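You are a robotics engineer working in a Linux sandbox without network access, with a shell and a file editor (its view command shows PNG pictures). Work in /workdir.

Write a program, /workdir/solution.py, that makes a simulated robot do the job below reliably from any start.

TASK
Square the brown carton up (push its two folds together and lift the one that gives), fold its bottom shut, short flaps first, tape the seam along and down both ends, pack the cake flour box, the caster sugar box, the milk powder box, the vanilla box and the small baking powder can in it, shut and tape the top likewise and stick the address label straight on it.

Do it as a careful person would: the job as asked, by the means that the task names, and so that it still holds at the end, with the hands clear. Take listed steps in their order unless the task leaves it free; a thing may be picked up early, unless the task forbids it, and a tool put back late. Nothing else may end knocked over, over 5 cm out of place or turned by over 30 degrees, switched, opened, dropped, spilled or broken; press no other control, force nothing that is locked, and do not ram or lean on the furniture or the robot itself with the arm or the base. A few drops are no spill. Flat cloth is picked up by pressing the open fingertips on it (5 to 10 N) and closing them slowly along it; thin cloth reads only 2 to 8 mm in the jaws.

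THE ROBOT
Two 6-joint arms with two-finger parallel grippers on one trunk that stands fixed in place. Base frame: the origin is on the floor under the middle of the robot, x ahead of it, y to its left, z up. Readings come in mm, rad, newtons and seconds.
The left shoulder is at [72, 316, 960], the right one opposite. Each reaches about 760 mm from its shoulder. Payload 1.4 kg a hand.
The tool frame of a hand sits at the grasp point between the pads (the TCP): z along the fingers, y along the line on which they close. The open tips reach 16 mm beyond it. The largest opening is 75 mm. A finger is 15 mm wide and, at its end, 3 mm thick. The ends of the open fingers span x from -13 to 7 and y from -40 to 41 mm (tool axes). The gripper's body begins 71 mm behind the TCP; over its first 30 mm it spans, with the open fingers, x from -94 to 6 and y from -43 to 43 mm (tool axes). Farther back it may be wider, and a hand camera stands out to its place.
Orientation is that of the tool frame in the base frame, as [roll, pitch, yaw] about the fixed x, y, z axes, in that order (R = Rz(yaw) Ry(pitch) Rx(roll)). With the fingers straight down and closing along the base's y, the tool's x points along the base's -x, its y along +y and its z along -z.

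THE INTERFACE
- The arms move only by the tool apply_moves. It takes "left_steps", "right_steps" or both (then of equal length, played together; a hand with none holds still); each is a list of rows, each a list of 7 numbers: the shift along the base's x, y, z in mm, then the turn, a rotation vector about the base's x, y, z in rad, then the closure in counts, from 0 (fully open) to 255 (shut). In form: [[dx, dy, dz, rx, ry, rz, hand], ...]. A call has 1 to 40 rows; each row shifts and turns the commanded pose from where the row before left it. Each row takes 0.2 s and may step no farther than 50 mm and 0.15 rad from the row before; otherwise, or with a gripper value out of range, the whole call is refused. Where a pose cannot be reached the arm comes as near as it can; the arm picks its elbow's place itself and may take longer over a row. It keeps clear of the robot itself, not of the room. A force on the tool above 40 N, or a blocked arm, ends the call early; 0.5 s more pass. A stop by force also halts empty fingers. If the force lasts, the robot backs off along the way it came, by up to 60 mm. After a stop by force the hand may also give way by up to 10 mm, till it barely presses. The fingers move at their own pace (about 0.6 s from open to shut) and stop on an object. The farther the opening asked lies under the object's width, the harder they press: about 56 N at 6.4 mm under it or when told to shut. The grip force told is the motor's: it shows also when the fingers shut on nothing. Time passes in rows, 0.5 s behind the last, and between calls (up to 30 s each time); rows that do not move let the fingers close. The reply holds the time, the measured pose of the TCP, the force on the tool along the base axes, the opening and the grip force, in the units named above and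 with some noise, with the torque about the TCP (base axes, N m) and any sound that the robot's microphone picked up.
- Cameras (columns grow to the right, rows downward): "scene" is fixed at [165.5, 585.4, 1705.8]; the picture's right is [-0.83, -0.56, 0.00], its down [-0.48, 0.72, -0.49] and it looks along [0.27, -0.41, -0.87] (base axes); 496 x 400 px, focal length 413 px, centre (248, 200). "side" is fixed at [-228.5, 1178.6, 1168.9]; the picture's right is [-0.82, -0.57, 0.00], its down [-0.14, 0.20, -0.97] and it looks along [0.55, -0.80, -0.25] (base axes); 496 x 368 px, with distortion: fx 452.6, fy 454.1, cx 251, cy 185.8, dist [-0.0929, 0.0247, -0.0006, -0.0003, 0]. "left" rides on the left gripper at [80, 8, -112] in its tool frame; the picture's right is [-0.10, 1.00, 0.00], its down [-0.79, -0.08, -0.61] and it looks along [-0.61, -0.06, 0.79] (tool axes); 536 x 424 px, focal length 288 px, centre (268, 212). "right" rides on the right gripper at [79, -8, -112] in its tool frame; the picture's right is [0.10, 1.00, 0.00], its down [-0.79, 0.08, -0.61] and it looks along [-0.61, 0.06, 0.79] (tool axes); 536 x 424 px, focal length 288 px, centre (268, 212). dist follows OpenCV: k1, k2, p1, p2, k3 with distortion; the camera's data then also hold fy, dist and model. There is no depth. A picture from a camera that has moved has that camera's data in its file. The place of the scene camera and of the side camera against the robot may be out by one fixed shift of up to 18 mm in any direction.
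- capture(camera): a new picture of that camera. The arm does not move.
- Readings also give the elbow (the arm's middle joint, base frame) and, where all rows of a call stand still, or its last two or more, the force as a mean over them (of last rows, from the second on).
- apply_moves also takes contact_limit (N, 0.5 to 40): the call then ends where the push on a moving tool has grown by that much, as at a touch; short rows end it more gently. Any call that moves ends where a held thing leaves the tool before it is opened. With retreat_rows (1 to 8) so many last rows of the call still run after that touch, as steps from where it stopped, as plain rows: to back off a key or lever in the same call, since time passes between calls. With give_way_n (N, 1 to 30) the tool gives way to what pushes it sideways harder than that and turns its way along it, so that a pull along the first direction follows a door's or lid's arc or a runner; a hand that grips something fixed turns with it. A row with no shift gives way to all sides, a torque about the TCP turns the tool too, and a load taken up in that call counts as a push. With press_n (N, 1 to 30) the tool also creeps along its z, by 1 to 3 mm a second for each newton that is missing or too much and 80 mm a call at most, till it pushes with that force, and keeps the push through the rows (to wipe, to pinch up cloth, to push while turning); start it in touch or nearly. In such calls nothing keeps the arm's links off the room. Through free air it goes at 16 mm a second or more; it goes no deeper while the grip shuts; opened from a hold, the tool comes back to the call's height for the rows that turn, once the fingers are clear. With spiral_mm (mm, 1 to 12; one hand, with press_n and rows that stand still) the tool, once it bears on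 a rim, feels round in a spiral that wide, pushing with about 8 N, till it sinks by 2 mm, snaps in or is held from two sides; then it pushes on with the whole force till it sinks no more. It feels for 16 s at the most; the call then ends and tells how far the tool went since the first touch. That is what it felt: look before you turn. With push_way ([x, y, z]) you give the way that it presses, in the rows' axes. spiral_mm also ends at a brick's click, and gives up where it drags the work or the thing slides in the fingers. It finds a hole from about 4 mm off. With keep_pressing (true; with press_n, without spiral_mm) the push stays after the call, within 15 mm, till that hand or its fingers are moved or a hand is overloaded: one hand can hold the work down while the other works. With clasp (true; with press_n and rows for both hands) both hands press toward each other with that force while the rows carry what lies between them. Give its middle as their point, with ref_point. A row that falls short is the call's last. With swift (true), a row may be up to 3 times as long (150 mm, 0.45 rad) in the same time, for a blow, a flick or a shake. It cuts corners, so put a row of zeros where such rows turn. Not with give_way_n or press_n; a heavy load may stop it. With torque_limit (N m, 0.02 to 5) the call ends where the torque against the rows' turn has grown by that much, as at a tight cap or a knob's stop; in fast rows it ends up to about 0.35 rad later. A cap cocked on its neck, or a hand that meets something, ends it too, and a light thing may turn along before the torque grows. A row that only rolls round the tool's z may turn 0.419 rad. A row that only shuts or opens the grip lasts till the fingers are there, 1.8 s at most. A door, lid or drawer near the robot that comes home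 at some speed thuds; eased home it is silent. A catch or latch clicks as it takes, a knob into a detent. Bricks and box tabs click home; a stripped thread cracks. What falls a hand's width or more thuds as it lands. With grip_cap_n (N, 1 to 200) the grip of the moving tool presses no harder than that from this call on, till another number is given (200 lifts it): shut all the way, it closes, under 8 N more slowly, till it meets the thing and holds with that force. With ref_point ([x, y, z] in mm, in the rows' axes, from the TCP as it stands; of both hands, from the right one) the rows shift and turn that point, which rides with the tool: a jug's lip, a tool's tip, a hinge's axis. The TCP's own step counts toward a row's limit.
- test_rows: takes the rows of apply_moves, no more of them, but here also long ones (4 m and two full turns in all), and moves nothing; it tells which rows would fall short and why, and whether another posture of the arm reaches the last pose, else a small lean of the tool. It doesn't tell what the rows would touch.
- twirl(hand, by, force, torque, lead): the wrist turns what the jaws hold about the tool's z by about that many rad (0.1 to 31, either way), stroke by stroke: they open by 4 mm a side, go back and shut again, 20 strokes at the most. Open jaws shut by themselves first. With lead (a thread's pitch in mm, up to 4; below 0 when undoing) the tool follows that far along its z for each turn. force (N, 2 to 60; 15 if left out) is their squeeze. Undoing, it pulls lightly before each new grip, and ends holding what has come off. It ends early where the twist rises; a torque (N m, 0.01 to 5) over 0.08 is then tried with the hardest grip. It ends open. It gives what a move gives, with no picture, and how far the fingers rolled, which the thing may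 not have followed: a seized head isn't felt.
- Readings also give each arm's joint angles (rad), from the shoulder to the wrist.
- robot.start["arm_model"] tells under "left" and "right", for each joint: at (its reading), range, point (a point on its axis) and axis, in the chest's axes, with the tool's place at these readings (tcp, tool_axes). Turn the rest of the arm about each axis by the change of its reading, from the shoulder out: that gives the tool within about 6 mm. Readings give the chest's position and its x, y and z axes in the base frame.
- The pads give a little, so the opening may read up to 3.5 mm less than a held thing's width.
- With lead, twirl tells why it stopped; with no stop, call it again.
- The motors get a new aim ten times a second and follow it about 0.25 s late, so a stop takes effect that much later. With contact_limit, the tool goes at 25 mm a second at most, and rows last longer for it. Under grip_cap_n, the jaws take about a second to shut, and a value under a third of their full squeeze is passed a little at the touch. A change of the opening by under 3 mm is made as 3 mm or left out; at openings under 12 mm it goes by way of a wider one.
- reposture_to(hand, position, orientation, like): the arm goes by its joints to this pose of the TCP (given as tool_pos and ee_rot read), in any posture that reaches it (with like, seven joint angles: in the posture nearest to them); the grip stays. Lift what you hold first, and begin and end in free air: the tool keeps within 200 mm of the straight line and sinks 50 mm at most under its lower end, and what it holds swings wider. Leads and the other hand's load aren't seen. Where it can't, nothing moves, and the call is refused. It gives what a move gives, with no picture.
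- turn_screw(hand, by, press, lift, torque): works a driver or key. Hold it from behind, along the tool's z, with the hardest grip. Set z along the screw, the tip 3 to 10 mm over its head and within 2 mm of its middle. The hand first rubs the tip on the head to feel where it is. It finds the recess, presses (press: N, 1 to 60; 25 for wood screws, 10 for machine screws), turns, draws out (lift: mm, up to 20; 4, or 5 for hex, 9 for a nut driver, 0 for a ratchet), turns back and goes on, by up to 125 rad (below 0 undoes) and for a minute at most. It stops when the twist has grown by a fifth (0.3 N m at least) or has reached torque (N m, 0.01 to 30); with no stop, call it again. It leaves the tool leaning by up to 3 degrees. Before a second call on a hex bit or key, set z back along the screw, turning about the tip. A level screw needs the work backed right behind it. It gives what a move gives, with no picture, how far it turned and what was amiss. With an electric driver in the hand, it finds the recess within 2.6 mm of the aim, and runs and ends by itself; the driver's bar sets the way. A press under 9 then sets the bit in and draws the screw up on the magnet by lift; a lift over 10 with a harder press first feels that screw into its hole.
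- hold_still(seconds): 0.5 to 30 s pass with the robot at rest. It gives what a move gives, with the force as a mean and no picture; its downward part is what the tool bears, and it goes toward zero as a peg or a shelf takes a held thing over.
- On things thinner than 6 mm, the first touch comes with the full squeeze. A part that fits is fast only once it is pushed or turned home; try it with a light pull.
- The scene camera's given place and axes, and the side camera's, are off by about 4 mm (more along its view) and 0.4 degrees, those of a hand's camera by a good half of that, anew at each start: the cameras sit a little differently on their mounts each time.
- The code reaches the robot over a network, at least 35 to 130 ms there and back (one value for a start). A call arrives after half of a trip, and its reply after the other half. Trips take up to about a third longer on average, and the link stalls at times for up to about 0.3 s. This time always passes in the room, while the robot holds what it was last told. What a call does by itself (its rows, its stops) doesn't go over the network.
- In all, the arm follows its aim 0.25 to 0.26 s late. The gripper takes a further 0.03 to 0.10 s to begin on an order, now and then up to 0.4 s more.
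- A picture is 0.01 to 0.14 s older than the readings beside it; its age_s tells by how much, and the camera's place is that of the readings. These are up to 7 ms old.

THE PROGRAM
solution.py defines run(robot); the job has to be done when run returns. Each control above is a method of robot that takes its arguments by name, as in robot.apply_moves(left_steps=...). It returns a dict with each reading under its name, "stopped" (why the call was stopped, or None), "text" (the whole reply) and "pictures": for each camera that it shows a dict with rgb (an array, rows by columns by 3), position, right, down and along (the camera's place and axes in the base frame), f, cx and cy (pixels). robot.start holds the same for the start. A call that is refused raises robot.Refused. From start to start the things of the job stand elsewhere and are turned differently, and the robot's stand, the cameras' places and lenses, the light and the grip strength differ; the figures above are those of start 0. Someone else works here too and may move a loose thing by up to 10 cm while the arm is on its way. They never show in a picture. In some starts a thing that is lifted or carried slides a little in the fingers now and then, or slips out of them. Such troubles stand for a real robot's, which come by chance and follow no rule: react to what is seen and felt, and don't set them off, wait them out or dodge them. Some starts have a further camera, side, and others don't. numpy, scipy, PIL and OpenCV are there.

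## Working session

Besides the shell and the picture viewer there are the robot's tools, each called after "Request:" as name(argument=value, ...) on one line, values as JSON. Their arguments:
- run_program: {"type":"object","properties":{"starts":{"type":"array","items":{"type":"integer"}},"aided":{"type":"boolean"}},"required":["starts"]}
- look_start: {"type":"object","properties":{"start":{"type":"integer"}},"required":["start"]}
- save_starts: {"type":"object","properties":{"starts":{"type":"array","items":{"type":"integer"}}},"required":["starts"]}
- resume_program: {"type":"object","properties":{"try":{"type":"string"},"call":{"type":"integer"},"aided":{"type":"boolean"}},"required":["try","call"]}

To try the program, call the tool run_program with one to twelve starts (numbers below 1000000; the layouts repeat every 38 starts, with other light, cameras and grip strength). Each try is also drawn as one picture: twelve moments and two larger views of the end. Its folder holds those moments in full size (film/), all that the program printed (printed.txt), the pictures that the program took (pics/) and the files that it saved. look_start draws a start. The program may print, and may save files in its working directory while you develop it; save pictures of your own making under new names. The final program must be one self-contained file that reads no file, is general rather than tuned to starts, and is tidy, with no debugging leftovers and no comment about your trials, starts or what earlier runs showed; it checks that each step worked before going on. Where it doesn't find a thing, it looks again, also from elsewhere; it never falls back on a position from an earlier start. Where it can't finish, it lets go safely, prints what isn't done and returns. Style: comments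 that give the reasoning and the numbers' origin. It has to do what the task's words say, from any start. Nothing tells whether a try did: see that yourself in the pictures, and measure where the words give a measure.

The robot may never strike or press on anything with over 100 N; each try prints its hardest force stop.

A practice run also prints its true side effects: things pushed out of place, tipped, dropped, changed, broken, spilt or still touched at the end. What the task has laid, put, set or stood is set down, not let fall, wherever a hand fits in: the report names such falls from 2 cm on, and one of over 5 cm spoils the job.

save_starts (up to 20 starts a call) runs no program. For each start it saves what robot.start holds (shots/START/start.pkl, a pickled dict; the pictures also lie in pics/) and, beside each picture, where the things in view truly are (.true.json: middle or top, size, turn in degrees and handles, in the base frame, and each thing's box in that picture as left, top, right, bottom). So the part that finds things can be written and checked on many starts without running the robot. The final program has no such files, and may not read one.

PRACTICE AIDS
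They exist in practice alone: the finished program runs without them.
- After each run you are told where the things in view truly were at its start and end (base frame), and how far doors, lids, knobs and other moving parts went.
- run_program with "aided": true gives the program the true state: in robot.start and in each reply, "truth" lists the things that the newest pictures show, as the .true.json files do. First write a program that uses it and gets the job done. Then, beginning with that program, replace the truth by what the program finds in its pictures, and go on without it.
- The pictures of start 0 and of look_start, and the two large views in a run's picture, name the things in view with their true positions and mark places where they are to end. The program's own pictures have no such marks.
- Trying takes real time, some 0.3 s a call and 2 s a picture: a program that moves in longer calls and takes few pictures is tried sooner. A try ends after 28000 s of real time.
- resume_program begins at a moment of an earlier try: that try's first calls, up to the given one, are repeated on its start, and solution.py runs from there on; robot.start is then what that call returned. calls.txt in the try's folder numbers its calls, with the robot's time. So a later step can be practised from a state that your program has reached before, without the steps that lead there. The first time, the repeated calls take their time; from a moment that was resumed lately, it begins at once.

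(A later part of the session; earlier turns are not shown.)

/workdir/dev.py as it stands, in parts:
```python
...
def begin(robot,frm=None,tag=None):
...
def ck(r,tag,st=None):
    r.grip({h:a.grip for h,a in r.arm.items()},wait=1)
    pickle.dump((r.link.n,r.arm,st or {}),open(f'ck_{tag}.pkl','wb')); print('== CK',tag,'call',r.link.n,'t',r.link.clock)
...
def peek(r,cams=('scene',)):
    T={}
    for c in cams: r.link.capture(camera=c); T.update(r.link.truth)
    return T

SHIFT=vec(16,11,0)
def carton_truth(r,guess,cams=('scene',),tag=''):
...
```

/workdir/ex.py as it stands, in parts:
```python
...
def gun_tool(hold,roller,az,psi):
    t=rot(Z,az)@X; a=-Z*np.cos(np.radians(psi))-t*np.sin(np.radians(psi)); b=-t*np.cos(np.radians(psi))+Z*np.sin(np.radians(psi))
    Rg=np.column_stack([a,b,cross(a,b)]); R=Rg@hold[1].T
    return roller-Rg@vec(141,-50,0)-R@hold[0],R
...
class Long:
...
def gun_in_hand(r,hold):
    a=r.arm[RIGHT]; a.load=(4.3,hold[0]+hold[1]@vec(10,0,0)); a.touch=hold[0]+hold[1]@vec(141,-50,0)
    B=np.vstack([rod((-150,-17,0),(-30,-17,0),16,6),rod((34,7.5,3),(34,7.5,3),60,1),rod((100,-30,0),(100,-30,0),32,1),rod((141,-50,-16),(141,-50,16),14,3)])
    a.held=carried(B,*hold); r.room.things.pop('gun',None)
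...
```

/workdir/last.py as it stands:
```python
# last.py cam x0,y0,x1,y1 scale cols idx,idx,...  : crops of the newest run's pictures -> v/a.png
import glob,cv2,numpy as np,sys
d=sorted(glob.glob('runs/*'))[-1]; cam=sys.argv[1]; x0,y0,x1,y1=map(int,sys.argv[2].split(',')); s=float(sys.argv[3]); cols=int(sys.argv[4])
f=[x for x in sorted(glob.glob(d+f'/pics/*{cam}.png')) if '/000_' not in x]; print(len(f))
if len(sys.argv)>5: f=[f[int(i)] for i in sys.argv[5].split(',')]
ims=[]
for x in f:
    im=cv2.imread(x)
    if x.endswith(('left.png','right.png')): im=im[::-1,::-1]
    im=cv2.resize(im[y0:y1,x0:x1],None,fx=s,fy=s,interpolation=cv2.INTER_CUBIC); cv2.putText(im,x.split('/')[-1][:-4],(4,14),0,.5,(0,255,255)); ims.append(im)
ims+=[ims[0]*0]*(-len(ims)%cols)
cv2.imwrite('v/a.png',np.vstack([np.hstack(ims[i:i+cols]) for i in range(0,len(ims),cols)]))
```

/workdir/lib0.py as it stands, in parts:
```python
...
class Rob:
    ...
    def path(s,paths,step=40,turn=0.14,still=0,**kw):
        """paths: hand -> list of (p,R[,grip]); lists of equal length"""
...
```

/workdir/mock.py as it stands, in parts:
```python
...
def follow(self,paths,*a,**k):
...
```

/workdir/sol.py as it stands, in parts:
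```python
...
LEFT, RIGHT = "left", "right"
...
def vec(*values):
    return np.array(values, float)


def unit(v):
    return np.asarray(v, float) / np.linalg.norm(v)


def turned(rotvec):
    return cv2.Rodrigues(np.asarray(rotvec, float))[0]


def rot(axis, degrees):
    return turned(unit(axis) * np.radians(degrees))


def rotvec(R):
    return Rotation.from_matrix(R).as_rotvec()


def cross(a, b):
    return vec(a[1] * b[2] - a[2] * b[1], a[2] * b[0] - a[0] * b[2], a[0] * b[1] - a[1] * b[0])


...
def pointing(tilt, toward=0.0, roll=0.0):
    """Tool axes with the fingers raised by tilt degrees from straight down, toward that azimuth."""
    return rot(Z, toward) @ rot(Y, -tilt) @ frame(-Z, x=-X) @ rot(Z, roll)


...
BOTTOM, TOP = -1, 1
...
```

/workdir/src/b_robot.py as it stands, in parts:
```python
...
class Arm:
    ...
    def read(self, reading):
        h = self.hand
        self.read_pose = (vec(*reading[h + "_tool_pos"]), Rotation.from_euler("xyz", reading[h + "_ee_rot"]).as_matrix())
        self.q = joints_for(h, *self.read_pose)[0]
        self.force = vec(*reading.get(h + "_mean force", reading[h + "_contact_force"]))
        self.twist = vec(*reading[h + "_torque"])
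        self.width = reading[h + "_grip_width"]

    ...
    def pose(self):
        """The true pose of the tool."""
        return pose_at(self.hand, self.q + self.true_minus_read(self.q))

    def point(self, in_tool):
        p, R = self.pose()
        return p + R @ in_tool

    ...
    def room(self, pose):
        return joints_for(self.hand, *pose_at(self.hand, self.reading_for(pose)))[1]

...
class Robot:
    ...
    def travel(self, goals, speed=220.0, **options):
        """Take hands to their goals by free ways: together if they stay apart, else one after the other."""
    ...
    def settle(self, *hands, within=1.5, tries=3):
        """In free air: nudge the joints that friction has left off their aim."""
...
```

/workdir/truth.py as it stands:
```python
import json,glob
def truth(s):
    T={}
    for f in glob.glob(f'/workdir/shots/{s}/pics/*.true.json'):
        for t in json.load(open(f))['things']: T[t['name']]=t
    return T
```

View /workdir/v/a.png

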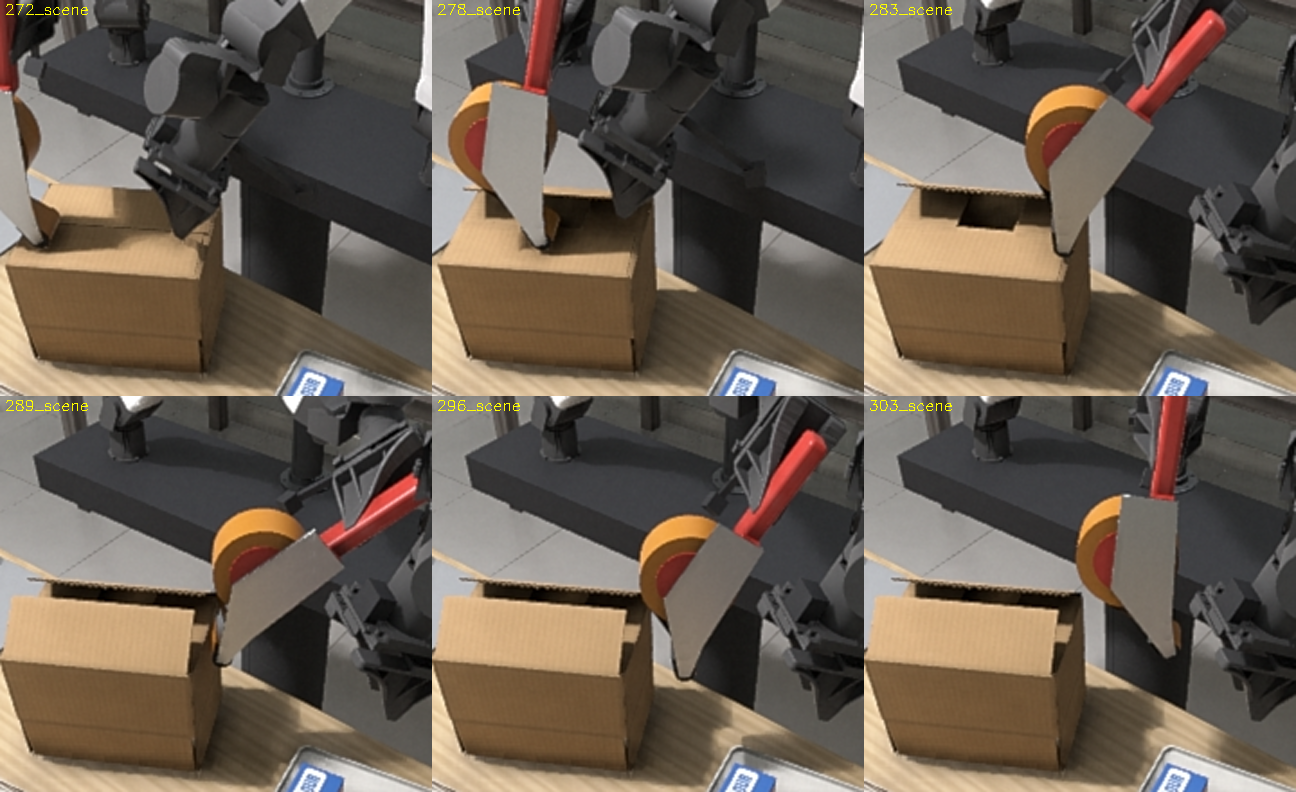

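```bash
cd /workdir
cat >> ex.py <<'E'
def true_hold(r,hold,tag=None):
    p,R=r.arm[RIGHT].pose(); t=peek(r)['red tape gun']; o=vec(*t['centre'])-SHIFT; Rg=R@hold[1]
    u,v=unit(Rg@vec(-94,-17,0)),unit(vec(*t['handles'][0])-vec(*t['centre'])); Rg=turned(cross(u,v))@Rg
    h=(R.T@(o-p),R.T@Rg)
    if tag: print(tag,'hold',h[0],np.degrees(rotvec(h[1]@np.diag([1,-1,-1]))),'tilt',t['tilt'],round(np.degrees(np.arccos(Rg[2,2])),1))
    return h
def tellgun(r,g,tag):
    a=r.arm[RIGHT]; M=np.array([g.along,g.out,Z]); p,R=a.pose(); h=true_hold(r,(0*Z,np.diag([1.,-1,-1]))); Rg=R@h[1]; o=p+R@h[0]
    print(tag,f'#{r.link.n} roller',M@(a.point(a.touch)-g.top),'true',M@(o+Rg@vec(141,-50,0)-g.top),'axis',np.degrees(M@Rg[:,2])[[0,2]],'psi %.0f'%np.degrees(np.arctan2(-Rg[:,0]@g.along,-Rg[2,0])),'slip',h[0],np.degrees(rotvec(h[1]@np.diag([1,-1,-1])))[1:],'F',M@a.force)
E
cat > solution.py <<'E'
import sys; sys.path.insert(0,'/workdir')
from ex import *
def run(robot):
    r,st=begin(robot,'053','ready'); c=st['c']; hold=st['hold']; R=r.arm[RIGHT]; L=r.arm[LEFT]; r.room.things.pop('gun')
    g=Long(c,BOTTOM); az=np.degrees(np.arctan2(g.along[1],g.along[0])); al=g.along
    def G(s,z,psi,fs=0,fz=0,lat=0,tilt=0):
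        o=g.top+s*al+z*Z+lat*g.out; p,Q=gun_tool(hold,o,az,psi); T=rot(al,tilt); return o+T@(p-o),T@Q,fs*al+fz*Z
    tellgun(r,g,'start')
    r.follow({RIGHT:[G(-165,40,-20),G(-90,50,15)]},speed=100,wait=2); tellgun(r,g,'above'); hold=true_hold(r,hold,'new'); gun_in_hand(r,hold)
    for F,lat,tilt,psi in ((1.5,0,0,15),(3,0,0,15),(5,0,0,15),(8,0,0,15),(8,18,0,15),(8,32,0,15),(8,0,8,15),(8,0,0,40),(8,0,0,-20),(3,0,0,15)):
        print('--- F',F,'lat',lat,'tilt',tilt,'psi',psi); k=dict(lat=lat,tilt=tilt)
        r.follow({RIGHT:[G(-95,40,psi,**k)]},speed=100,wait=1)
        r.follow({RIGHT:[G(-95,14,psi,**k),G(-95,15,psi,0,-F,**k)]},speed=50,wait=2); tellgun(r,g,'down')
        r.follow({RIGHT:[G(-40,15,psi,.5,-F,**k)]},speed=50,wait=1); tellgun(r,g,'drawn')
        r.follow({RIGHT:[G(-40,17,psi,**k),G(-40,35,psi,**k)]},speed=50,wait=1); tellgun(r,g,'lift20')
        r.follow({RIGHT:[G(-50,75,0,**k)]},speed=80,wait=1); tellgun(r,g,'lift60')
E
python3 -O mock.py 1 | tail -5
```

```text
    u,v=unit(Rg@vec(-94,-17,0)),unit(vec(*t['handles'][0])-vec(*t['centre'])); Rg=turned(cross(u,v))@Rg
                                          ~^^^^^^^^^^^
KeyError: 'handles'
```

```bash
cd /workdir && python3 - <<'E'
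s=open('ex.py').read()
s=s.replace("t=peek(r)['red tape gun']; o=vec(*t['centre'])-SHIFT; Rg=R@hold[1]\n","t=peek(r).get('red tape gun',{})\n    if 'handles' not in t: return vec(71,-17,0),hold[1]\n    o=vec(*t['centre'])-SHIFT; Rg=R@hold[1]\n")
open('ex.py','w').write(s)
E
python3 -O mock.py 1 | head -12
```

```text
MOCK OK calls 51 robot s 98 cpu 0.4
start #221 roller [-156.7   -0.9  -46.7] true [-157.3   -1.4  -47. ] axis [-0.5  0.2] psi -40 slip [ 71. -17.   0.] [0. 0.] F [ 3.4 -3.2 -3.3]
above #222 roller [-90.2  -0.1  49.9] true [-90.8  -0.7  50.3] axis [0.5 0.3] psi 15 slip [ 71. -17.   0.] [0. 0.] F [ 3.4 -3.2 -3.3]
--- F 1.5 lat 0 tilt 0 psi 15
   near run 13 {'r|carton': -3}
down #224 roller [-95.1  -0.   15. ] true [-95.7  -0.7  15. ] axis [0.5 0.3] psi 15 slip [ 71. -17.   0.] [0. 0.] F [ 3.4 -3.2 -3.3]
   near run 14 {'r|carton': -2}
drawn #225 roller [-40.1  -0.1  15. ] true [-40.8  -0.7  14.9] axis [0.5 0.3] psi 15 slip [ 71. -17.   0.] [0. 0.] F [ 3.4 -3.2 -3.3]
   near run 15 {'r|carton': 0}
lift20 #226 roller [-40.2  -0.2  34.9] true [-40.9  -0.8  34.8] axis [0.5 0.3] psi 15 slip [ 71. -17.   0.] [0. 0.] F [ 3.4 -3.2 -3.3]
lift60 #227 roller [-50.1  -0.1  74.9] true [-50.7  -0.7  74.7] axis [0.4 0.4] psi 0 slip [ 71. -17.   0.] [0. 0.] F [ 3.4 -3.2 -3.3]
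--- F 3 lat 0 tilt 0 psi 15
```

Request:
resume_program(try="053_start36", call=220, aided=true)

```text
start 36: the program ran to its end; ended at 472 s after 94 calls; force stops 0; side effects: kit gun is still touched; kit carton back bottom is still touched; kit carton front bottom is still touched; picture: runs/055_start36/film.png
truly, at the start (base frame, mm): brown carton middle [423.0, 95.0, 742.0], turned -88.0 degrees; cake flour box middle [457.0, 333.0, 764.0], turned -170.0 degrees; brown carton inside top [379.0, 94.0, 818.0], turned -88.0 degrees; caster sugar box middle [442.0, 417.0, 761.0], turned -170.0 degrees; milk powder box middle [472.0, 500.0, 759.0], turned -170.0 degrees; vanilla box middle [455.0, 566.0, 758.0], turned -170.0 degrees; small baking powder can middle [365.0, 514.0, 764.0], turned -170.0 degrees; address label middle [393.0, -417.0, 823.0], turned -88.0 degrees; brown carton back bottom flap middle [338.0, -57.0, 751.0], turned to 0.0 degrees (shut 90.0, open 0.0); brown carton front bottom flap middle [334.0, 92.0, 742.0], turned to 0.0 degrees (shut 90.0, open 0.0); brown carton left bottom flap middle [337.0, 128.0, 748.0], turned to 0.0 degrees (shut 90.0, open 0.0); brown carton back wall middle [427.0, -55.0, 751.0], turned to 178.0 degrees (shut 90.0, open 0.0); brown carton left wall middle [422.0, 130.0, 748.0], turned to 2.0 degrees (shut 90.0, open 0.0); brown carton back top flap middle [516.0, -53.0, 751.0], turned to 0.0 degrees (shut 90.0, open 0.0); brown carton front top flap middle [512.0, 97.0, 742.0], turned to 0.0 degrees (shut 90.0, open 0.0); brown carton left top flap middle [507.0, 132.0, 748.0], turned to 0.0 degrees (shut 90.0, open 0.0)
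truly, at the end (base frame, mm): brown carton middle [389.0, 18.0, 866.0], turned -60.0 degrees; cake flour box middle [457.0, 333.0, 764.0], turned -170.0 degrees; brown carton inside top [456.0, 57.0, 911.0], turned -60.0 degrees; caster sugar box middle [442.0, 417.0, 761.0], turned -170.0 degrees; milk powder box middle [472.0, 500.0, 759.0], turned -170.0 degrees; vanilla box middle [455.0, 566.0, 758.0], turned -170.0 degrees; small baking powder can middle [365.0, 514.0, 764.0], turned -170.0 degrees; address label middle [393.0, -417.0, 823.0], turned -88.0 degrees; brown carton left bottom flap middle [419.0, 117.0, 913.0], turned to 90.3 degrees (shut 90.0, open 0.0); brown carton left wall middle [401.0, 151.0, 866.0], turned to 87.6 degrees (shut 90.0, open 0.0); brown carton front bottom flap middle [422.0, 38.0, 917.0], turned to 90.3 degrees (shut 90.0, open 0.0); red tape gun middle [520.0, -45.0, 1119.0], turned 132.0 degrees; brown carton back bottom flap middle [492.0, 71.0, 917.0], turned to 90.3 degrees (shut 90.0, open 0.0); brown carton back wall middle [525.0, 90.0, 866.0], turned to 92.4 degrees (shut 90.0, open 0.0); brown carton left top flap middle [401.0, 151.0, 781.0], turned to -0.0 degrees (shut 90.0, open 0.0); brown carton right bottom flap middle [496.0, -9.0, 913.0], turned to 90.2 degrees (shut 90.0, open 0.0)
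truly, parts that move: brown carton back bottom flap turns from 90 (shut) to 0 (open) degrees: 0 at the start, 0 to 90.3 on the way, 90.3 at the end; brown carton front bottom flap turns from 90 (shut) to 0 (open) degrees: 0 at the start, 0 to 90.3 on the way, 90.3 at the end; brown carton left bottom flap turns from 90 (shut) to 0 (open) degrees: 0 at the start, 0 to 90.3 on the way, 90.3 at the end; brown carton back wall turns from 90 (shut) to 0 (open) degrees: 178 at the start, 92.4 to 178 on the way, 92.4 at the end; brown carton left wall turns from 90 (shut) to 0 (open) degrees: 2 at the start, 2 to 87.6 on the way, 87.6 at the end; brown carton back top flap turns from 90 (shut) to 0 (open) degrees: 0 at the start, 0 to 0 on the way, 0 at the end; brown carton front top flap turns from 90 (shut) to 0 (open) degrees: 0 at the start, 0 to 0 on the way, 0 at the end; brown carton left top flap turns from 90 (shut) to 0 (open) degrees: 0 at the start, 0 to 0 on the way, -0 at the end
```

```bash
cd /workdir && cat $(ls -d runs/*|tail -1)/log.txt | cut -c1-170; python3 last.py scene 110,110,310,260 1.6 4 6,10,14,18,22,26,30,34,38,42
```

```text
start #221 roller [-156.3    0.1  -45.5] true [-154.7   25.7  -33.2] axis [ 2.9 -5.1] psi -41 slip [64.  -8.8 11.9] [-6.2  0.6] F [ 2.4 -1.9 -2.6]
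above #223 roller [-82.4   2.   39.3] true [-75.4  22.5  45.1] axis [-2.9 -5.9] psi 14 slip [ 64.7 -11.4   4.6] [-7.1  0.1] F [-1.  -2.8 -7.1]
new hold [ 64.7 -11.4   4.6] [-1.6 -7.1  0. ] tilt 96 95.8
--- F 1.5 lat 0 tilt 0 psi 15
down #227 roller [-87.3  -0.9  13.4] true [-86.7   2.2  14.4] axis [-0.1 -0.4] psi 14 slip [ 63.2 -10.3   5.7] [-7.7 -0.3] F [ 0.7 -0.5 -0.6]
drawn #229 roller [-30.8   1.9  14.7] true [-33.1   3.2  14.5] axis [-0.6 -1.1] psi 13 slip [ 65.3 -13.3   4.5] [-7.6 -0.1] F [-2.8 -4.5 -3.4]
lift20 #231 roller [-31.7   5.6  34. ] true [-32.7   5.5  33.5] axis [ 0.1 -1.4] psi 13 slip [ 65.3 -11.8   3.5] [-7.4 -0.1] F [-1.9 -2.9 -7.3]
lift60 #233 roller [-44.8   7.3  67.8] true [-41.6   7.7  65.2] axis [ 0.4 -0.3] psi -1 slip [67.3 -8.3  4.8] [-7.1  0.1] F [ 1.   0.5 -7.6]
--- F 3 lat 0 tilt 0 psi 15
   ! 235 apply_moves heard: rip
down #236 roller [-86.    4.   14.7] true [-89.5   7.   14.3] axis [-0.3 -0.9] psi 14 slip [ 65.3 -13.6   6.1] [-7.6 -0.4] F [0.5 4.4 2.2]
   ! 237 apply_moves heard: rip
drawn #238 roller [-31.    1.7  15.1] true [-34.5   1.9  14.3] axis [-0.3 -0.9] psi 14 slip [ 65.9 -13.6   3.9] [-7.4 -0.4] F [-2.7 -3.2 -2.8]
lift20 #240 roller [-31.8   4.4  33.5] true [-33.5   3.7  32.4] axis [ 0. -1.] psi 14 slip [ 66.1 -12.2   3.5] [-7.2 -0.2] F [-1.7 -3.3 -7.7]
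lift60 #242 roller [-45.1   7.4  67.5] true [-42.1   8.3  65.2] axis [ 0.2 -0.2] psi -1 slip [67.  -8.4  5.2] [-7.2  0.1] F [ 0.4  0.5 -7.3]
--- F 5 lat 0 tilt 0 psi 15
   ! 244 apply_moves heard: snap, rip
down #245 roller [-86.3   7.   14.6] true [-90.2   7.5  14.4] axis [-0.1 -1. ] psi 14 slip [ 65.4 -14.3   5. ] [-7.1 -0.3] F [-0.4  2.1  1.8]
   ! 246 apply_moves heard: rip
drawn #247 roller [-36.3   3.5  15. ] true [-42.4   2.   14.1] axis [-0.  -0.4] psi 15 slip [ 66.5 -15.2   3.8] [-6.8 -0.7] F [-2.2 -3.9 -0.7]
lift20 #249 roller [-35.4   5.4  33.3] true [-37.4   5.6  32.3] axis [ 0.2 -1.1] psi 14 slip [ 65.8 -12.3   4. ] [-7.4 -0.3] F [-1.6 -2.9 -7. ]
lift60 #251 roller [-45.2   7.   67.5] true [-44.2   7.1  64.7] axis [0.2 0.1] psi -1 slip [67.  -9.1  5. ] [-6.9 -0.5] F [ 0.4  0.1 -7.3]
--- F 8 lat 0 tilt 0 psi 15
   ! 253 apply_moves heard: rip
down #254 roller [-84.    6.8  14.8] true [-90.9   5.5  14.3] axis [-0.4 -0.5] psi 14 slip [ 66.  -15.6   4.5] [-6.5 -0.9] F [-0.1  2.1  4.5]
   ! 255 apply_moves heard: rip, rip
drawn #256 roller [-42.5   2.   15.2] true [-49.8   0.8  14. ] axis [ 0.6 -0.3] psi 16 slip [ 67.3 -16.6   3.9] [-7.  -0.6] F [-1.3 -3.8  3.3]
lift20 #258 roller [-36.6   6.5  34.7] true [-37.6   5.9  33.4] axis [ 0.8 -1.4] psi 14 slip [ 66.2 -12.    3.6] [-7.2  0. ] F [-1.5 -3.9 -7.7]
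lift60 #260 roller [-44.9   7.1  68. ] true [-41.8   7.1  66.1] axis [-0.  -0.2] psi -1 slip [66.5 -8.   4.6] [-7.  -0.1] F [ 0.7 -0.  -7.8]
--- F 8 lat 18 tilt 0 psi 15
down #263 roller [-85.   21.1  13.9] true [-91.3  19.4  14.3] axis [ 0.  -0.1] psi 14 slip [ 65.1 -15.5   4.1] [-6.5 -0.8] F [-0.4 -1.4  4.4]
drawn #265 roller [-42.5  20.5  14.6] true [-51.1  19.   13.9] axis [ 0.8 -0.1] psi 16 slip [ 66.7 -16.7   3.9] [-6.8 -1.1] F [-3.1 -4.1  2.9]
lift20 #267 roller [-36.8  25.1  31.2] true [-39.   22.7  30.3] axis [ 1.3 -0.7] psi 14 slip [ 65.8 -12.2   3.2] [-6.6 -0.5] F [-0.7 -3.1 -8.3]
lift60 #269 roller [-45.4  25.8  63.5] true [-43.6  25.8  60.7] axis [0.1 0.1] psi -1 slip [67.1 -8.6  4.9] [-6.9 -0.4] F [ 0.4  0.3 -7.6]
--- F 8 lat 32 tilt 0 psi 15
down #272 roller [-84.4  35.   13.4] true [-88.6  34.3  14.4] axis [-0.2 -0.4] psi 14 slip [ 64.5 -15.1   4.3] [-6.8 -0.2] F [-0.5 -2.4  5.2]
drawn #274 roller [-42.8  34.4  14.4] true [-51.1  32.9  13.9] axis [ 0.8 -0.1] psi 16 slip [ 66.6 -16.7   3.9] [-6.8 -1. ] F [-2.6 -3.6  2.7]
lift20 #276 roller [-34.8  38.7  30.8] true [-36.2  38.1  30.4] axis [ 0.7 -1.3] psi 14 slip [ 65.3 -11.8   3.5] [-7.2 -0.3] F [-2.5 -3.1 -7.3]
lift60 #278 roller [-46.   39.7  65.9] true [-42.5  40.5  64.1] axis [ 0.2 -0.2] psi -1 slip [66.4 -7.6  4.8] [-7.3 -0.1] F [-0.2 -0.2 -6.5]
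--- F 8 lat 0 tilt 8 psi 15
   ! 280 apply_moves heard: rip
down #281 roller [-84.5  10.3  16.1] true [-90.1  10.3  15.2] axis [-0.3  6.3] psi 15 slip [ 66.1 -14.5   4.9] [-6.9 -0.8] F [-0.5  2.9  5.4]
   ! 282 apply_moves heard: rip, rip
drawn #283 roller [-43.    6.6  16.5] true [-50.1   3.3  16.2] axis [1.  7.4] psi 16 slip [ 66.7 -16.1   3.3] [-6.3 -0.8] F [-2.2 -3.   1.8]
lift20 #285 roller [-37.8   6.2  35.3] true [-40.    4.5  34.2] axis [1.  6.6] psi 15 slip [ 66.2 -12.    3.3] [-6.9 -0.5] F [-1.8 -5.8 -8.4]
lift60 #287 roller [-44.7   7.6  74.1] true [-41.6   7.2  73.1] axis [0.  6.9] psi -1 slip [65.5 -7.6  4.2] [-7.  -0.2] F [ 0.4 -5.  -9.7]
--- F 8 lat 0 tilt 0 psi 40
   ! 289 apply_moves heard: snap, rip
down #290 roller [-85.3   4.   11.6] true [-89.7   4.3  14.2] axis [-0.9 -1. ] psi 39 slip [ 65.  -15.2   3.9] [-7.4 -0.5] F [ 0.1 -1.   6.8]
   ! 291 apply_moves right hand out of reach, approached as far as the arm can: row 5 (row 5: the arm would meet the other arm; short by 11.0 mm and 0.0 rad) | the left f
drawn #292 roller [-77.5  -4.4  12.7] true [-87.2  -6.8  14.7] axis [ 4.1 -0.6] psi 41 slip [ 68.8 -18.    3.3] [-7.1 -0.9] F [-6.5 -5.5  2.6]
   ! 293 apply_moves the left forearm leant on something, up to 4 N
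lift20 #294 roller [-63.   -0.3  27.1] true [-66.5  -1.4  26.6] axis [ 2.  -0.6] psi 39 slip [ 67.3 -13.3   3.3] [-7.2 -0.1] F [-2.2 -3.7 -6.7]
lift60 #296 roller [-68.2   5.4  65.7] true [-67.7   5.7  63. ] axis [0.3 0.6] psi -1 slip [66.6 -9.1  5.4] [-6.8 -0.7] F [ 1.   0.  -7.4]
--- F 8 lat 0 tilt 0 psi -20
   ! 298 apply_moves heard: rip
down #299 roller [-109.7   -0.5   14. ] true [-110.6    2.1   13.9] axis [-0.4  0.6] psi -21 slip [ 63.6 -11.    7.7] [-6.7 -0.4] F [ 1.1 -0.7  4.5]
   ! 300 apply_moves heard: rip
drawn #301 roller [-62.7   5.4  16.6] true [-66.5   5.6  13.8] axis [-0.  -0.1] psi -20 slip [ 65.4 -15.1   6.4] [-6.3 -0.3] F [-2.6  3.8  7. ]
lift20 #303 roller [-59.6   6.3  32.5] true [-61.6   6.4  29.4] axis [0.4 0.2] psi -21 slip [ 66.2 -13.1   6.1] [-6.4 -0.5] F [-0.2 -0.9 -6.6]
lift60 #305 roller [-61.8   6.8  65.4] true [-64.7   7.1  63.5] axis [-0.   0.3] psi -1 slip [ 65.8 -12.4   5.2] [-6.9 -0.7] F [-0.1 -2.7 -8.2]
--- F 3 lat 0 tilt 0 psi 15
   ! 307 apply_moves heard: rip
down #308 roller [-107.3    7.1   13.7] true [-112.3    9.8   13.4] axis [-0.1 -1. ] psi 14 slip [ 65.3 -14.4   6.3] [-7.4 -0.6] F [-0.1  2.9  0.5]
   ! 309 apply_moves heard: rip
drawn #310 roller [-53.5   2.8  14.3] true [-56.8   3.6  14.4] axis [-0.2 -0.9] psi 14 slip [ 65.1 -13.9   4.6] [-7.3 -0.2] F [-1.7 -3.9 -2.2]
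lift20 #312 roller [-52.7   2.3  29.3] true [-54.7   2.3  28.5] axis [ 0.1 -0.5] psi 14 slip [ 65.6 -12.    4. ] [-7.3 -0.5] F [-1.6 -3.5 -6.9]
lift60 #314 roller [-66.5   6.4  64.9] true [-65.    6.1  62.5] axis [0.3 0.3] psi -1 slip [66.7 -8.9  4.7] [-6.9 -0.4] F [ 0.3 -0.3 -7. ]
43
```

View /workdir/v/a.png

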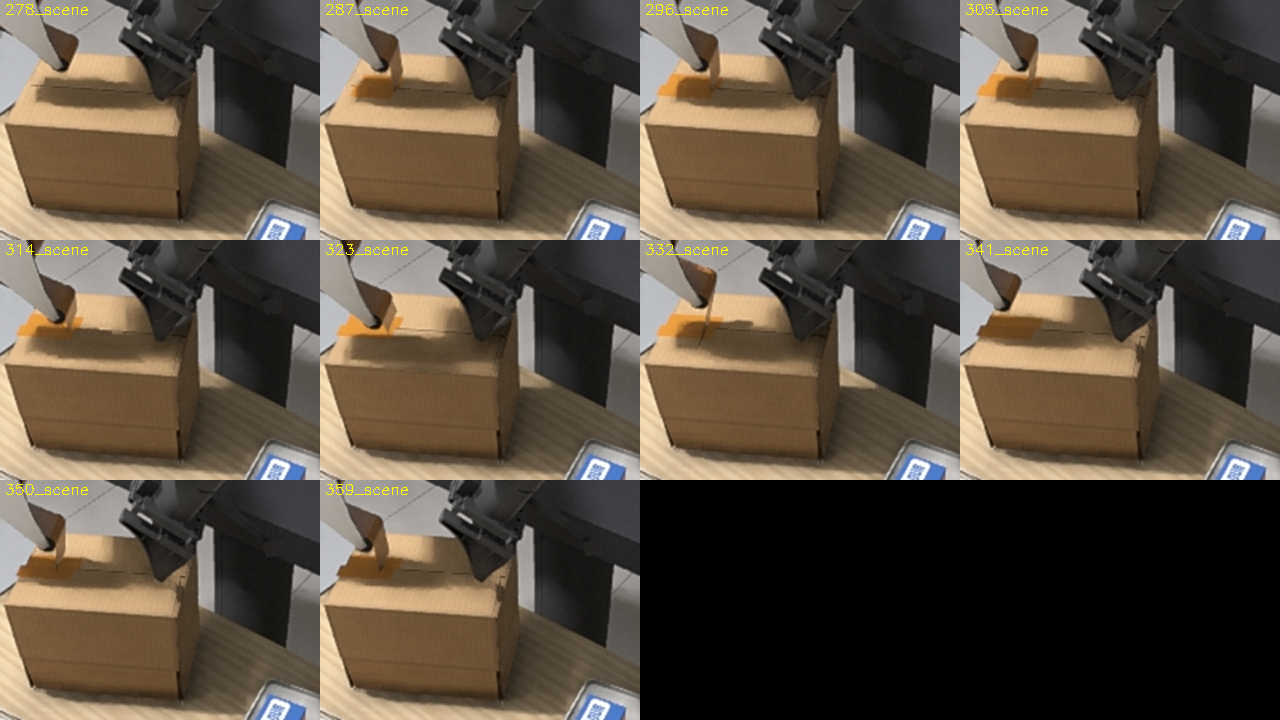

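```bash
cd /workdir
python3 last.py scene 110,130,210,200 4.2 3 10,11,14,18,34,38
```

```text
43
```

View /workdir/v/a.png

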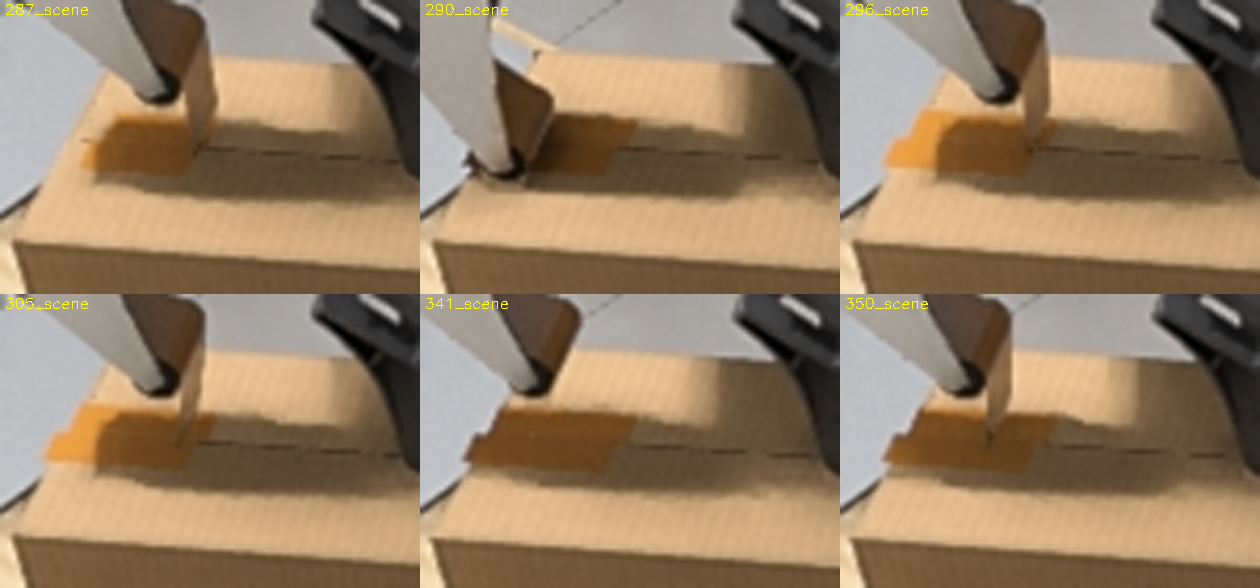

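```bash
cd /workdir && cat > solution.py <<'E'
import sys; sys.path.insert(0,'/workdir')
from ex import *
def run(robot):
    r,st=begin(robot,'053','ready'); c=st['c']; R=r.arm[RIGHT]; L=r.arm[LEFT]; r.room.things.pop('gun')
    hold=st['hold']=(vec(65.3,-12,5),rot(Y,-7.1)@np.diag([1.,-1,-1])); gun_in_hand(r,hold)
    g=Long(c,BOTTOM); az=np.degrees(np.arctan2(g.along[1],g.along[0])); al=g.along
    G=lambda s,z,psi,fs=0,fz=0:(*gun_tool(hold,g.top+s*al+z*Z-3*g.out,az,psi),fs*al+fz*Z)
    r.follow({RIGHT:[G(-150,-42,-35)]},speed=60,wait=2); r.settle(RIGHT,tries=1); tellgun(r,g,'before')
    r.follow({RIGHT:[G(-125,-42,-35),G(-125,-42,-35,3.5)]},speed=40,wait=2); tellgun(r,g,'wall')
    r.follow({RIGHT:[G(-125,-14,-28,3.5,.8)]},speed=40,wait=1); tellgun(r,g,'up')
    r.follow({RIGHT:[G(-125,0,-20,2.5,.5),G(-122,8,-12,1.5,-.5)]},speed=30,wait=1); tellgun(r,g,'corner')
    r.follow({RIGHT:[G(-114,14,0,.5,-2),G(-100,15,10,.5,-4)]},speed=30,wait=1); tellgun(r,g,'over'); carton_truth(r,c)
    r.follow({RIGHT:[G(-70,15,15,1,-5),G(-15,15,15,1,-5)]},speed=50,wait=1); tellgun(r,g,'mid'); carton_truth(r,c)
    p,Q=L.aim; r.follow({LEFT:[(p+4*Z,Q,0*Z),(p+30*Z+20*al,Q)]},speed=80,wait=1); tellgun(r,g,'left off'); carton_truth(r,c)
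    r.travel({LEFT:(vec(380,520,980),pointing(25,20))})
    ck(r,'mid',st)
    r.follow({RIGHT:[G(85,15,40,1,-5)]},speed=50,wait=1); tellgun(r,g,'end'); c=carton_truth(r,c); g=Long(c,BOTTOM)
    r.follow({RIGHT:[G(100,15,55,.3,-3)]},speed=40,wait=1); tellgun(r,g,'end2'); c=st['c']=carton_truth(r,c); g=Long(c,BOTTOM)
    ck(r,'end',st)
    r.follow({RIGHT:[G(114,14,60,0,-1.5),G(122,8,62,-.5,-1)]},speed=30,wait=1); tellgun(r,g,'corner2'); carton_truth(r,c)
    r.follow({RIGHT:[G(125,0,62,-1.5,-1),G(125,-15,62,-2.5,-1)]},speed=40,wait=1); tellgun(r,g,'round'); carton_truth(r,c)
    r.follow({RIGHT:[G(120,-50,62,-2.5,-1)]},speed=40,wait=1); tellgun(r,g,'down'); d=carton_truth(r,c); g=Long(d,BOTTOM)
    r.follow({RIGHT:[G(126,-50,45,-.5,0)]},speed=40,wait=1); tellgun(r,g,'psi45')
    r.follow({RIGHT:[G(130,-50,32,-.5,0)]},speed=40,wait=1); tellgun(r,g,'psi32')
    r.follow({RIGHT:[G(140,-52,22,0,0)]},speed=40,wait=1); tellgun(r,g,'psi22')
    r.follow({RIGHT:[G(165,-65,22,0,0)]},speed=40,wait=1); tellgun(r,g,'away')
    r.follow({RIGHT:[G(200,-65,22,0,0)]},speed=40,wait=1); tellgun(r,g,'away2'); carton_truth(r,c,('scene','side'))
    ck(r,'taped',st)
E
python3 -O mock.py 1 | grep -v '^None\|roller'
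```

```text
MOCK OK calls 21 robot s 48 cpu 0.3
   near run 9 {'r|carton': -3}
   near run 10 {'r|carton': -3}
   near run 11 {'r|carton': -4}
   near run 12 {'r|carton': -3}
   near run 13 {'r|carton': -2}
   near run 14 {'l|carton': 4}
== CK mid call 227 t 0.0
   near run 17 {'r|carton': -2}
   near run 18 {'r|carton': -2}
== CK end call 229 t 0.0
   near run 20 {'r|carton': -4}
   near run 21 {'r|carton': -3}
   near run 22 {'r|carton': -8}
   near run 23 {'r|carton': -5}
   near run 24 {'r|carton': -11}
   near run 25 {'r|carton': -9}
== CK taped call 237 t 0.0
```

Request:
resume_program(try="053_start36", call=220, aided=true)

```text
start 36: the program ran to its end; ended at 422 s after 49 calls; force stops 0; side effects: kit gun is still touched; picture: runs/056_start36/film.png
truly, at the start (base frame, mm): brown carton middle [423.0, 95.0, 742.0], turned -88.0 degrees; cake flour box middle [457.0, 333.0, 764.0], turned -170.0 degrees; brown carton inside top [379.0, 94.0, 818.0], turned -88.0 degrees; caster sugar box middle [442.0, 417.0, 761.0], turned -170.0 degrees; milk powder box middle [472.0, 500.0, 759.0], turned -170.0 degrees; vanilla box middle [455.0, 566.0, 758.0], turned -170.0 degrees; small baking powder can middle [365.0, 514.0, 764.0], turned -170.0 degrees; address label middle [393.0, -417.0, 823.0], turned -88.0 degrees; brown carton back bottom flap middle [338.0, -57.0, 751.0], turned to 0.0 degrees (shut 90.0, open 0.0); brown carton front bottom flap middle [334.0, 92.0, 742.0], turned to 0.0 degrees (shut 90.0, open 0.0); brown carton left bottom flap middle [337.0, 128.0, 748.0], turned to 0.0 degrees (shut 90.0, open 0.0); brown carton back wall middle [427.0, -55.0, 751.0], turned to 178.0 degrees (shut 90.0,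 open 0.0); brown carton left wall middle [422.0, 130.0, 748.0], turned to 2.0 degrees (shut 90.0, open 0.0); brown carton back top flap middle [516.0, -53.0, 751.0], turned to 0.0 degrees (shut 90.0, open 0.0); brown carton front top flap middle [512.0, 97.0, 742.0], turned to 0.0 degrees (shut 90.0, open 0.0); brown carton left top flap middle [507.0, 132.0, 748.0], turned to 0.0 degrees (shut 90.0, open 0.0)
truly, at the end (base frame, mm): brown carton middle [385.0, 17.0, 866.0], turned -59.0 degrees; cake flour box middle [457.0, 333.0, 764.0], turned -170.0 degrees; brown carton inside top [450.0, 57.0, 911.0], turned -59.0 degrees; caster sugar box middle [442.0, 417.0, 761.0], turned -170.0 degrees; milk powder box middle [472.0, 500.0, 759.0], turned -170.0 degrees; vanilla box middle [455.0, 566.0, 758.0], turned -170.0 degrees; small baking powder can middle [365.0, 514.0, 764.0], turned -170.0 degrees; address label middle [393.0, -417.0, 823.0], turned -88.0 degrees; red tape gun middle [345.0, 224.0, 1011.0], turned -55.0 degrees; brown carton left bottom flap middle [412.0, 117.0, 913.0], turned to 90.0 degrees (shut 90.0, open 0.0); brown carton left wall middle [394.0, 150.0, 866.0], turned to 87.5 degrees (shut 90.0, open 0.0); white goods tray middle [437.0, 441.0, 746.0], turned -170.0 degrees; brown carton front bottom flap middle [417.0, 37.0, 917.0], turned to 90.3 degrees (shut 90.0, open 0.0); brown carton back bottom flap middle [486.0, 72.0, 917.0], turned to 90.3 degrees (shut 90.0, open 0.0); brown carton left top flap middle [394.0, 150.0, 781.0], turned to -0.0 degrees (shut 90.0, open 0.0); brown carton back wall middle [519.0, 92.0, 866.0], turned to 92.5 degrees (shut 90.0, open 0.0)
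truly, parts that move: brown carton back bottom flap turns from 90 (shut) to 0 (open) degrees: 0 at the start, 0 to 90.3 on the way, 90.3 at the end; brown carton front bottom flap turns from 90 (shut) to 0 (open) degrees: 0 at the start, 0 to 90.3 on the way, 90.3 at the end; brown carton left bottom flap turns from 90 (shut) to 0 (open) degrees: 0 at the start, 0 to 90.1 on the way, 90 at the end; brown carton back wall turns from 90 (shut) to 0 (open) degrees: 178 at the start, 92.4 to 178 on the way, 92.5 at the end; brown carton left wall turns from 90 (shut) to 0 (open) degrees: 2 at the start, 2 to 87.6 on the way, 87.5 at the end; brown carton back top flap turns from 90 (shut) to 0 (open) degrees: 0 at the start, 0 to 0 on the way, 0 at the end; brown carton front top flap turns from 90 (shut) to 0 (open) degrees: 0 at the start, 0 to 0 on the way, 0 at the end; brown carton left top flap turns from 90 (shut) to 0 (open) degrees: 0 at the start, 0 to 0 on the way, -0 at the end
```

```bash
cd /workdir && cat $(ls -d runs/*|tail -1)/log.txt | sed 's/slip.*F/F/' | cut -c1-170; python3 last.py scene 110,90,350,260 1.8 3 7,11,15,19,21,-1
```

```text
before #223 roller [-148.5   -5.1  -44.8] true [-152.1   -3.   -47.2] axis [-1.5  0.4] psi -35 F [-0.7 -1.1 -6.5]
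wall #225 roller [-124.2   -4.5  -44.2] true [-127.5   -3.7  -45.6] axis [-1.5  1. ] psi -35 F [-6.3  3.8 -4.7]
up #227 roller [-124.7   -1.7  -12.1] true [-127.4   -0.4  -13.4] axis [-1.2 -0.4] psi -29 F [-3.5 -0.2 -7.7]
corner #229 roller [-98.7  -6.1  14.7] true [-99.   -4.4  13.7] axis [-3.4 -0.8] psi -15 F [ 0.1 -1.6 -6.4]
over #231 roller [-92.8  -5.4  15.4] true [-96.3  -5.4  13.8] axis [-2.   0.3] psi 10 F [-0.2  0.8 -3. ]
 #232 p [439.6  42.3 866.2] along az 120 el -0 top pitch -90 skew 87.6 bl=90 bf=90 bb=90 br=90 res 0.4/5
   ! 233 apply_moves heard: rip, rip
mid #234 roller [-10.7 -10.   15.8] true [-14.5 -11.7  14.1] axis [-2.4  0.8] psi 15 F [-2.9 -3.1 -1.7]
 #235 p [439.6  42.3 866.2] along az 120 el -0 top pitch -90 skew 87.6 bl=90 bf=90 bb=90 br=90 res 0.4/5
left off #237 roller [-10.7 -10.2  16.1] true [-14.5 -11.7  14.1] axis [-2.4  0.8] psi 15 F [-2.2 -2.1 -2.3]
 #238 p [439.6  42.4 866.3] along az 120 el 0 top pitch -90 skew 87.6 bl=90 bf=90 bb=90 br=90 res 0.6/5
== CK mid call 240 t 396.7
   ! 241 apply_moves heard: rip, rip, rip
end #242 roller [92.7 -5.9 17. ] true [89.9 -9.  14.8] axis [-2.8  0.4] psi 40 F [-5.9 -3.9 -3.1]
 #243 p [439.6  42.3 866.3] along az 120 el -0 top pitch -90 skew 87.6 bl=90 bf=90 bb=90 br=90 res 0.4/4
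end2 #245 roller [102.6  -6.2  16.7] true [ 98.6 -10.8  15.4] axis [-1.5  1.4] psi 55 F [-5.9 -4.7 -3.6]
 #246 p [439.6  42.3 866.4] along az 120 el 0 top pitch -90 skew 87.6 bl=90 bf=90 bb=90 res 0.5/4
== CK end call 247 t 404.9
corner2 #249 roller [122.5  -4.2  13.5] true [119.2  -8.1  12.5] axis [-0.6  0.6] psi 61 F [-8.5 -6.2 -5.4]
 #250 p [439.7  42.3 866.4] along az 120 el 0 top pitch -90 skew 87.5 bl=90 bf=90 bb=90 res 0.5/4
round #252 roller [103.9 -12.3  13.4] true [100.  -19.2  15.1] axis [1.9 1.5] psi 67 F [1.2 0.7 0.3]
 #253 p [440.7  40.6 866.4] along az 121 el 0 top pitch -90 skew 87.5 bl=90 bf=90 bb=90 res 0.5/4
down #255 roller [ 86.6 -13.   10.7] true [ 83.9 -20.6  13.8] axis [2.3 1.8] psi 72 F [ 1.  -0.7  4.1]
 #256 p [440.7  40.6 866.4] along az 121 el 0 top pitch -90 skew 87.6 bl=90 bf=90 bb=90 res 0.5/4
psi45 #258 roller [88.2 -3.7 12.1] true [ 84.  -10.8  14.2] axis [ 1.1 -1.2] psi 54 F [3.1 1.6 5. ]
   ! 259 apply_moves heard: rip
psi32 #260 roller [103.9  10.   13.8] true [99.   4.6 15.3] axis [ 0.4 -4.4] psi 36 F [3.2 4.2 5.7]
   ! 261 apply_moves heard: snap
psi22 #262 roller [144.9   0.6 -37.3] true [143.5  -3.7 -41.4] axis [-1.4 -1.4] psi 21 F [ 3.   0.7 -3. ]
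away #264 roller [167.5  -2.6 -53.8] true [163.4  -5.3 -58.4] axis [-1.6 -0.9] psi 22 F [-5.3 -5.4 -5.7]
away2 #266 roller [205.1  -0.5 -51.3] true [200.9  -4.9 -55.4] axis [-1.6 -1.3] psi 21 F [-6.2 -4.8 -6.4]
 #268 p [436.1  43.5 866.4] along az 121 el 0 top pitch -90 skew 87.5 bl=90 bf=90 bb=90 res 0.5/4
== CK taped call 269 t 422.2
26
```

View /workdir/v/a.png

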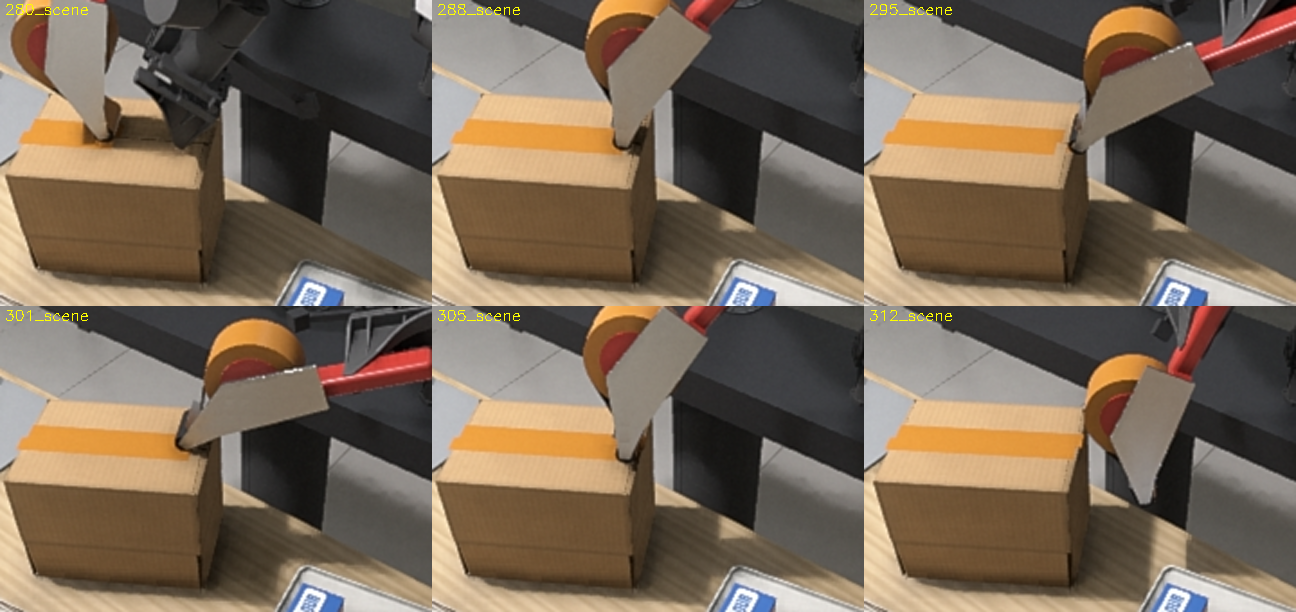

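```bash
cd /workdir
cat > solution.py <<'E'
import sys; sys.path.insert(0,'/workdir')
from ex import *
def run(robot):
    r,st=begin(robot,'053','ready'); c=st['c']; R=r.arm[RIGHT]; L=r.arm[LEFT]; r.room.things.pop('gun')
    hold=st['hold']=(vec(65.3,-12,5),rot(Y,-7.1)@np.diag([1.,-1,-1])); gun_in_hand(r,hold)
    g=Long(c,BOTTOM); az=np.degrees(np.arctan2(g.along[1],g.along[0])); al=g.along
    G=lambda s,z,psi,fs=0,fz=0:(*gun_tool(hold,g.top+s*al+z*Z,az,psi),fs*al+fz*Z)
    for psi,F in ((-55,1),(-55,2),(-55,3),(-55,4.5),(-35,6),(-15,6),(-45,6)):
        print('--- psi',psi,'F',F)
        r.follow({RIGHT:[G(-145,-45,psi)]},speed=100,wait=1)
        r.follow({RIGHT:[G(-125,-45,psi),G(-125,-45,psi,F)]},speed=40,wait=2); tellgun(r,g,'wall')
        r.follow({RIGHT:[G(-125,-10,psi,F,.2*F)]},speed=40,wait=1); tellgun(r,g,'up')
        r.follow({RIGHT:[G(-127,-10,psi),G(-215,-10,psi)]},speed=100,wait=1)
    r.follow({RIGHT:[G(-150,40,-10),G(-100,35,10)]},speed=100,wait=1)
    r.follow({RIGHT:[G(-100,14,10),G(-100,14,10,0,-5)]},speed=40,wait=1); tellgun(r,g,'top')
    r.follow({RIGHT:[G(-20,14,10,1,-5)]},speed=60,wait=1); tellgun(r,g,'mid')
    for psi,z in ((-20,15),(-35,16),(-45,17),(-52,18),(-58,21),(-64,24)):
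        r.follow({RIGHT:[G(-20,z,psi)]},speed=60,wait=1); tellgun(r,g,'psi%d'%psi)
    r.follow({RIGHT:[G(-10,45,-60)]},speed=60,wait=1); tellgun(r,g,'lift')
E
python3 -O mock.py 1 | grep -v '^None\|roller' | head -30
```

```text
MOCK OK calls 38 robot s 74 cpu 0.3
--- psi -55 F 1
   near run 11 {'r|carton': -3}
   near run 12 {'r|carton': -3}
   near run 13 {'r|carton': -1}
--- psi -55 F 2
   near run 11 {'r|carton': -3}
   near run 12 {'r|carton': -3}
   near run 13 {'r|carton': -1}
--- psi -55 F 3
   near run 11 {'r|carton': -3}
   near run 12 {'r|carton': -3}
   near run 13 {'r|carton': -1}
--- psi -55 F 4.5
   near run 11 {'r|carton': -3}
   near run 12 {'r|carton': -3}
   near run 13 {'r|carton': -1}
--- psi -35 F 6
   near run 11 {'r|carton': -3}
   near run 12 {'r|carton': -3}
   near run 13 {'r|carton': -1}
--- psi -15 F 6
   near run 11 {'r|carton': -3}
   near run 12 {'r|carton': -3}
   near run 13 {'r|carton': -1}
--- psi -45 F 6
   near run 11 {'r|carton': -3}
   near run 12 {'r|carton': -3}
   near run 13 {'r|carton': -1}
   near run 15 {'r|carton': -3}
```

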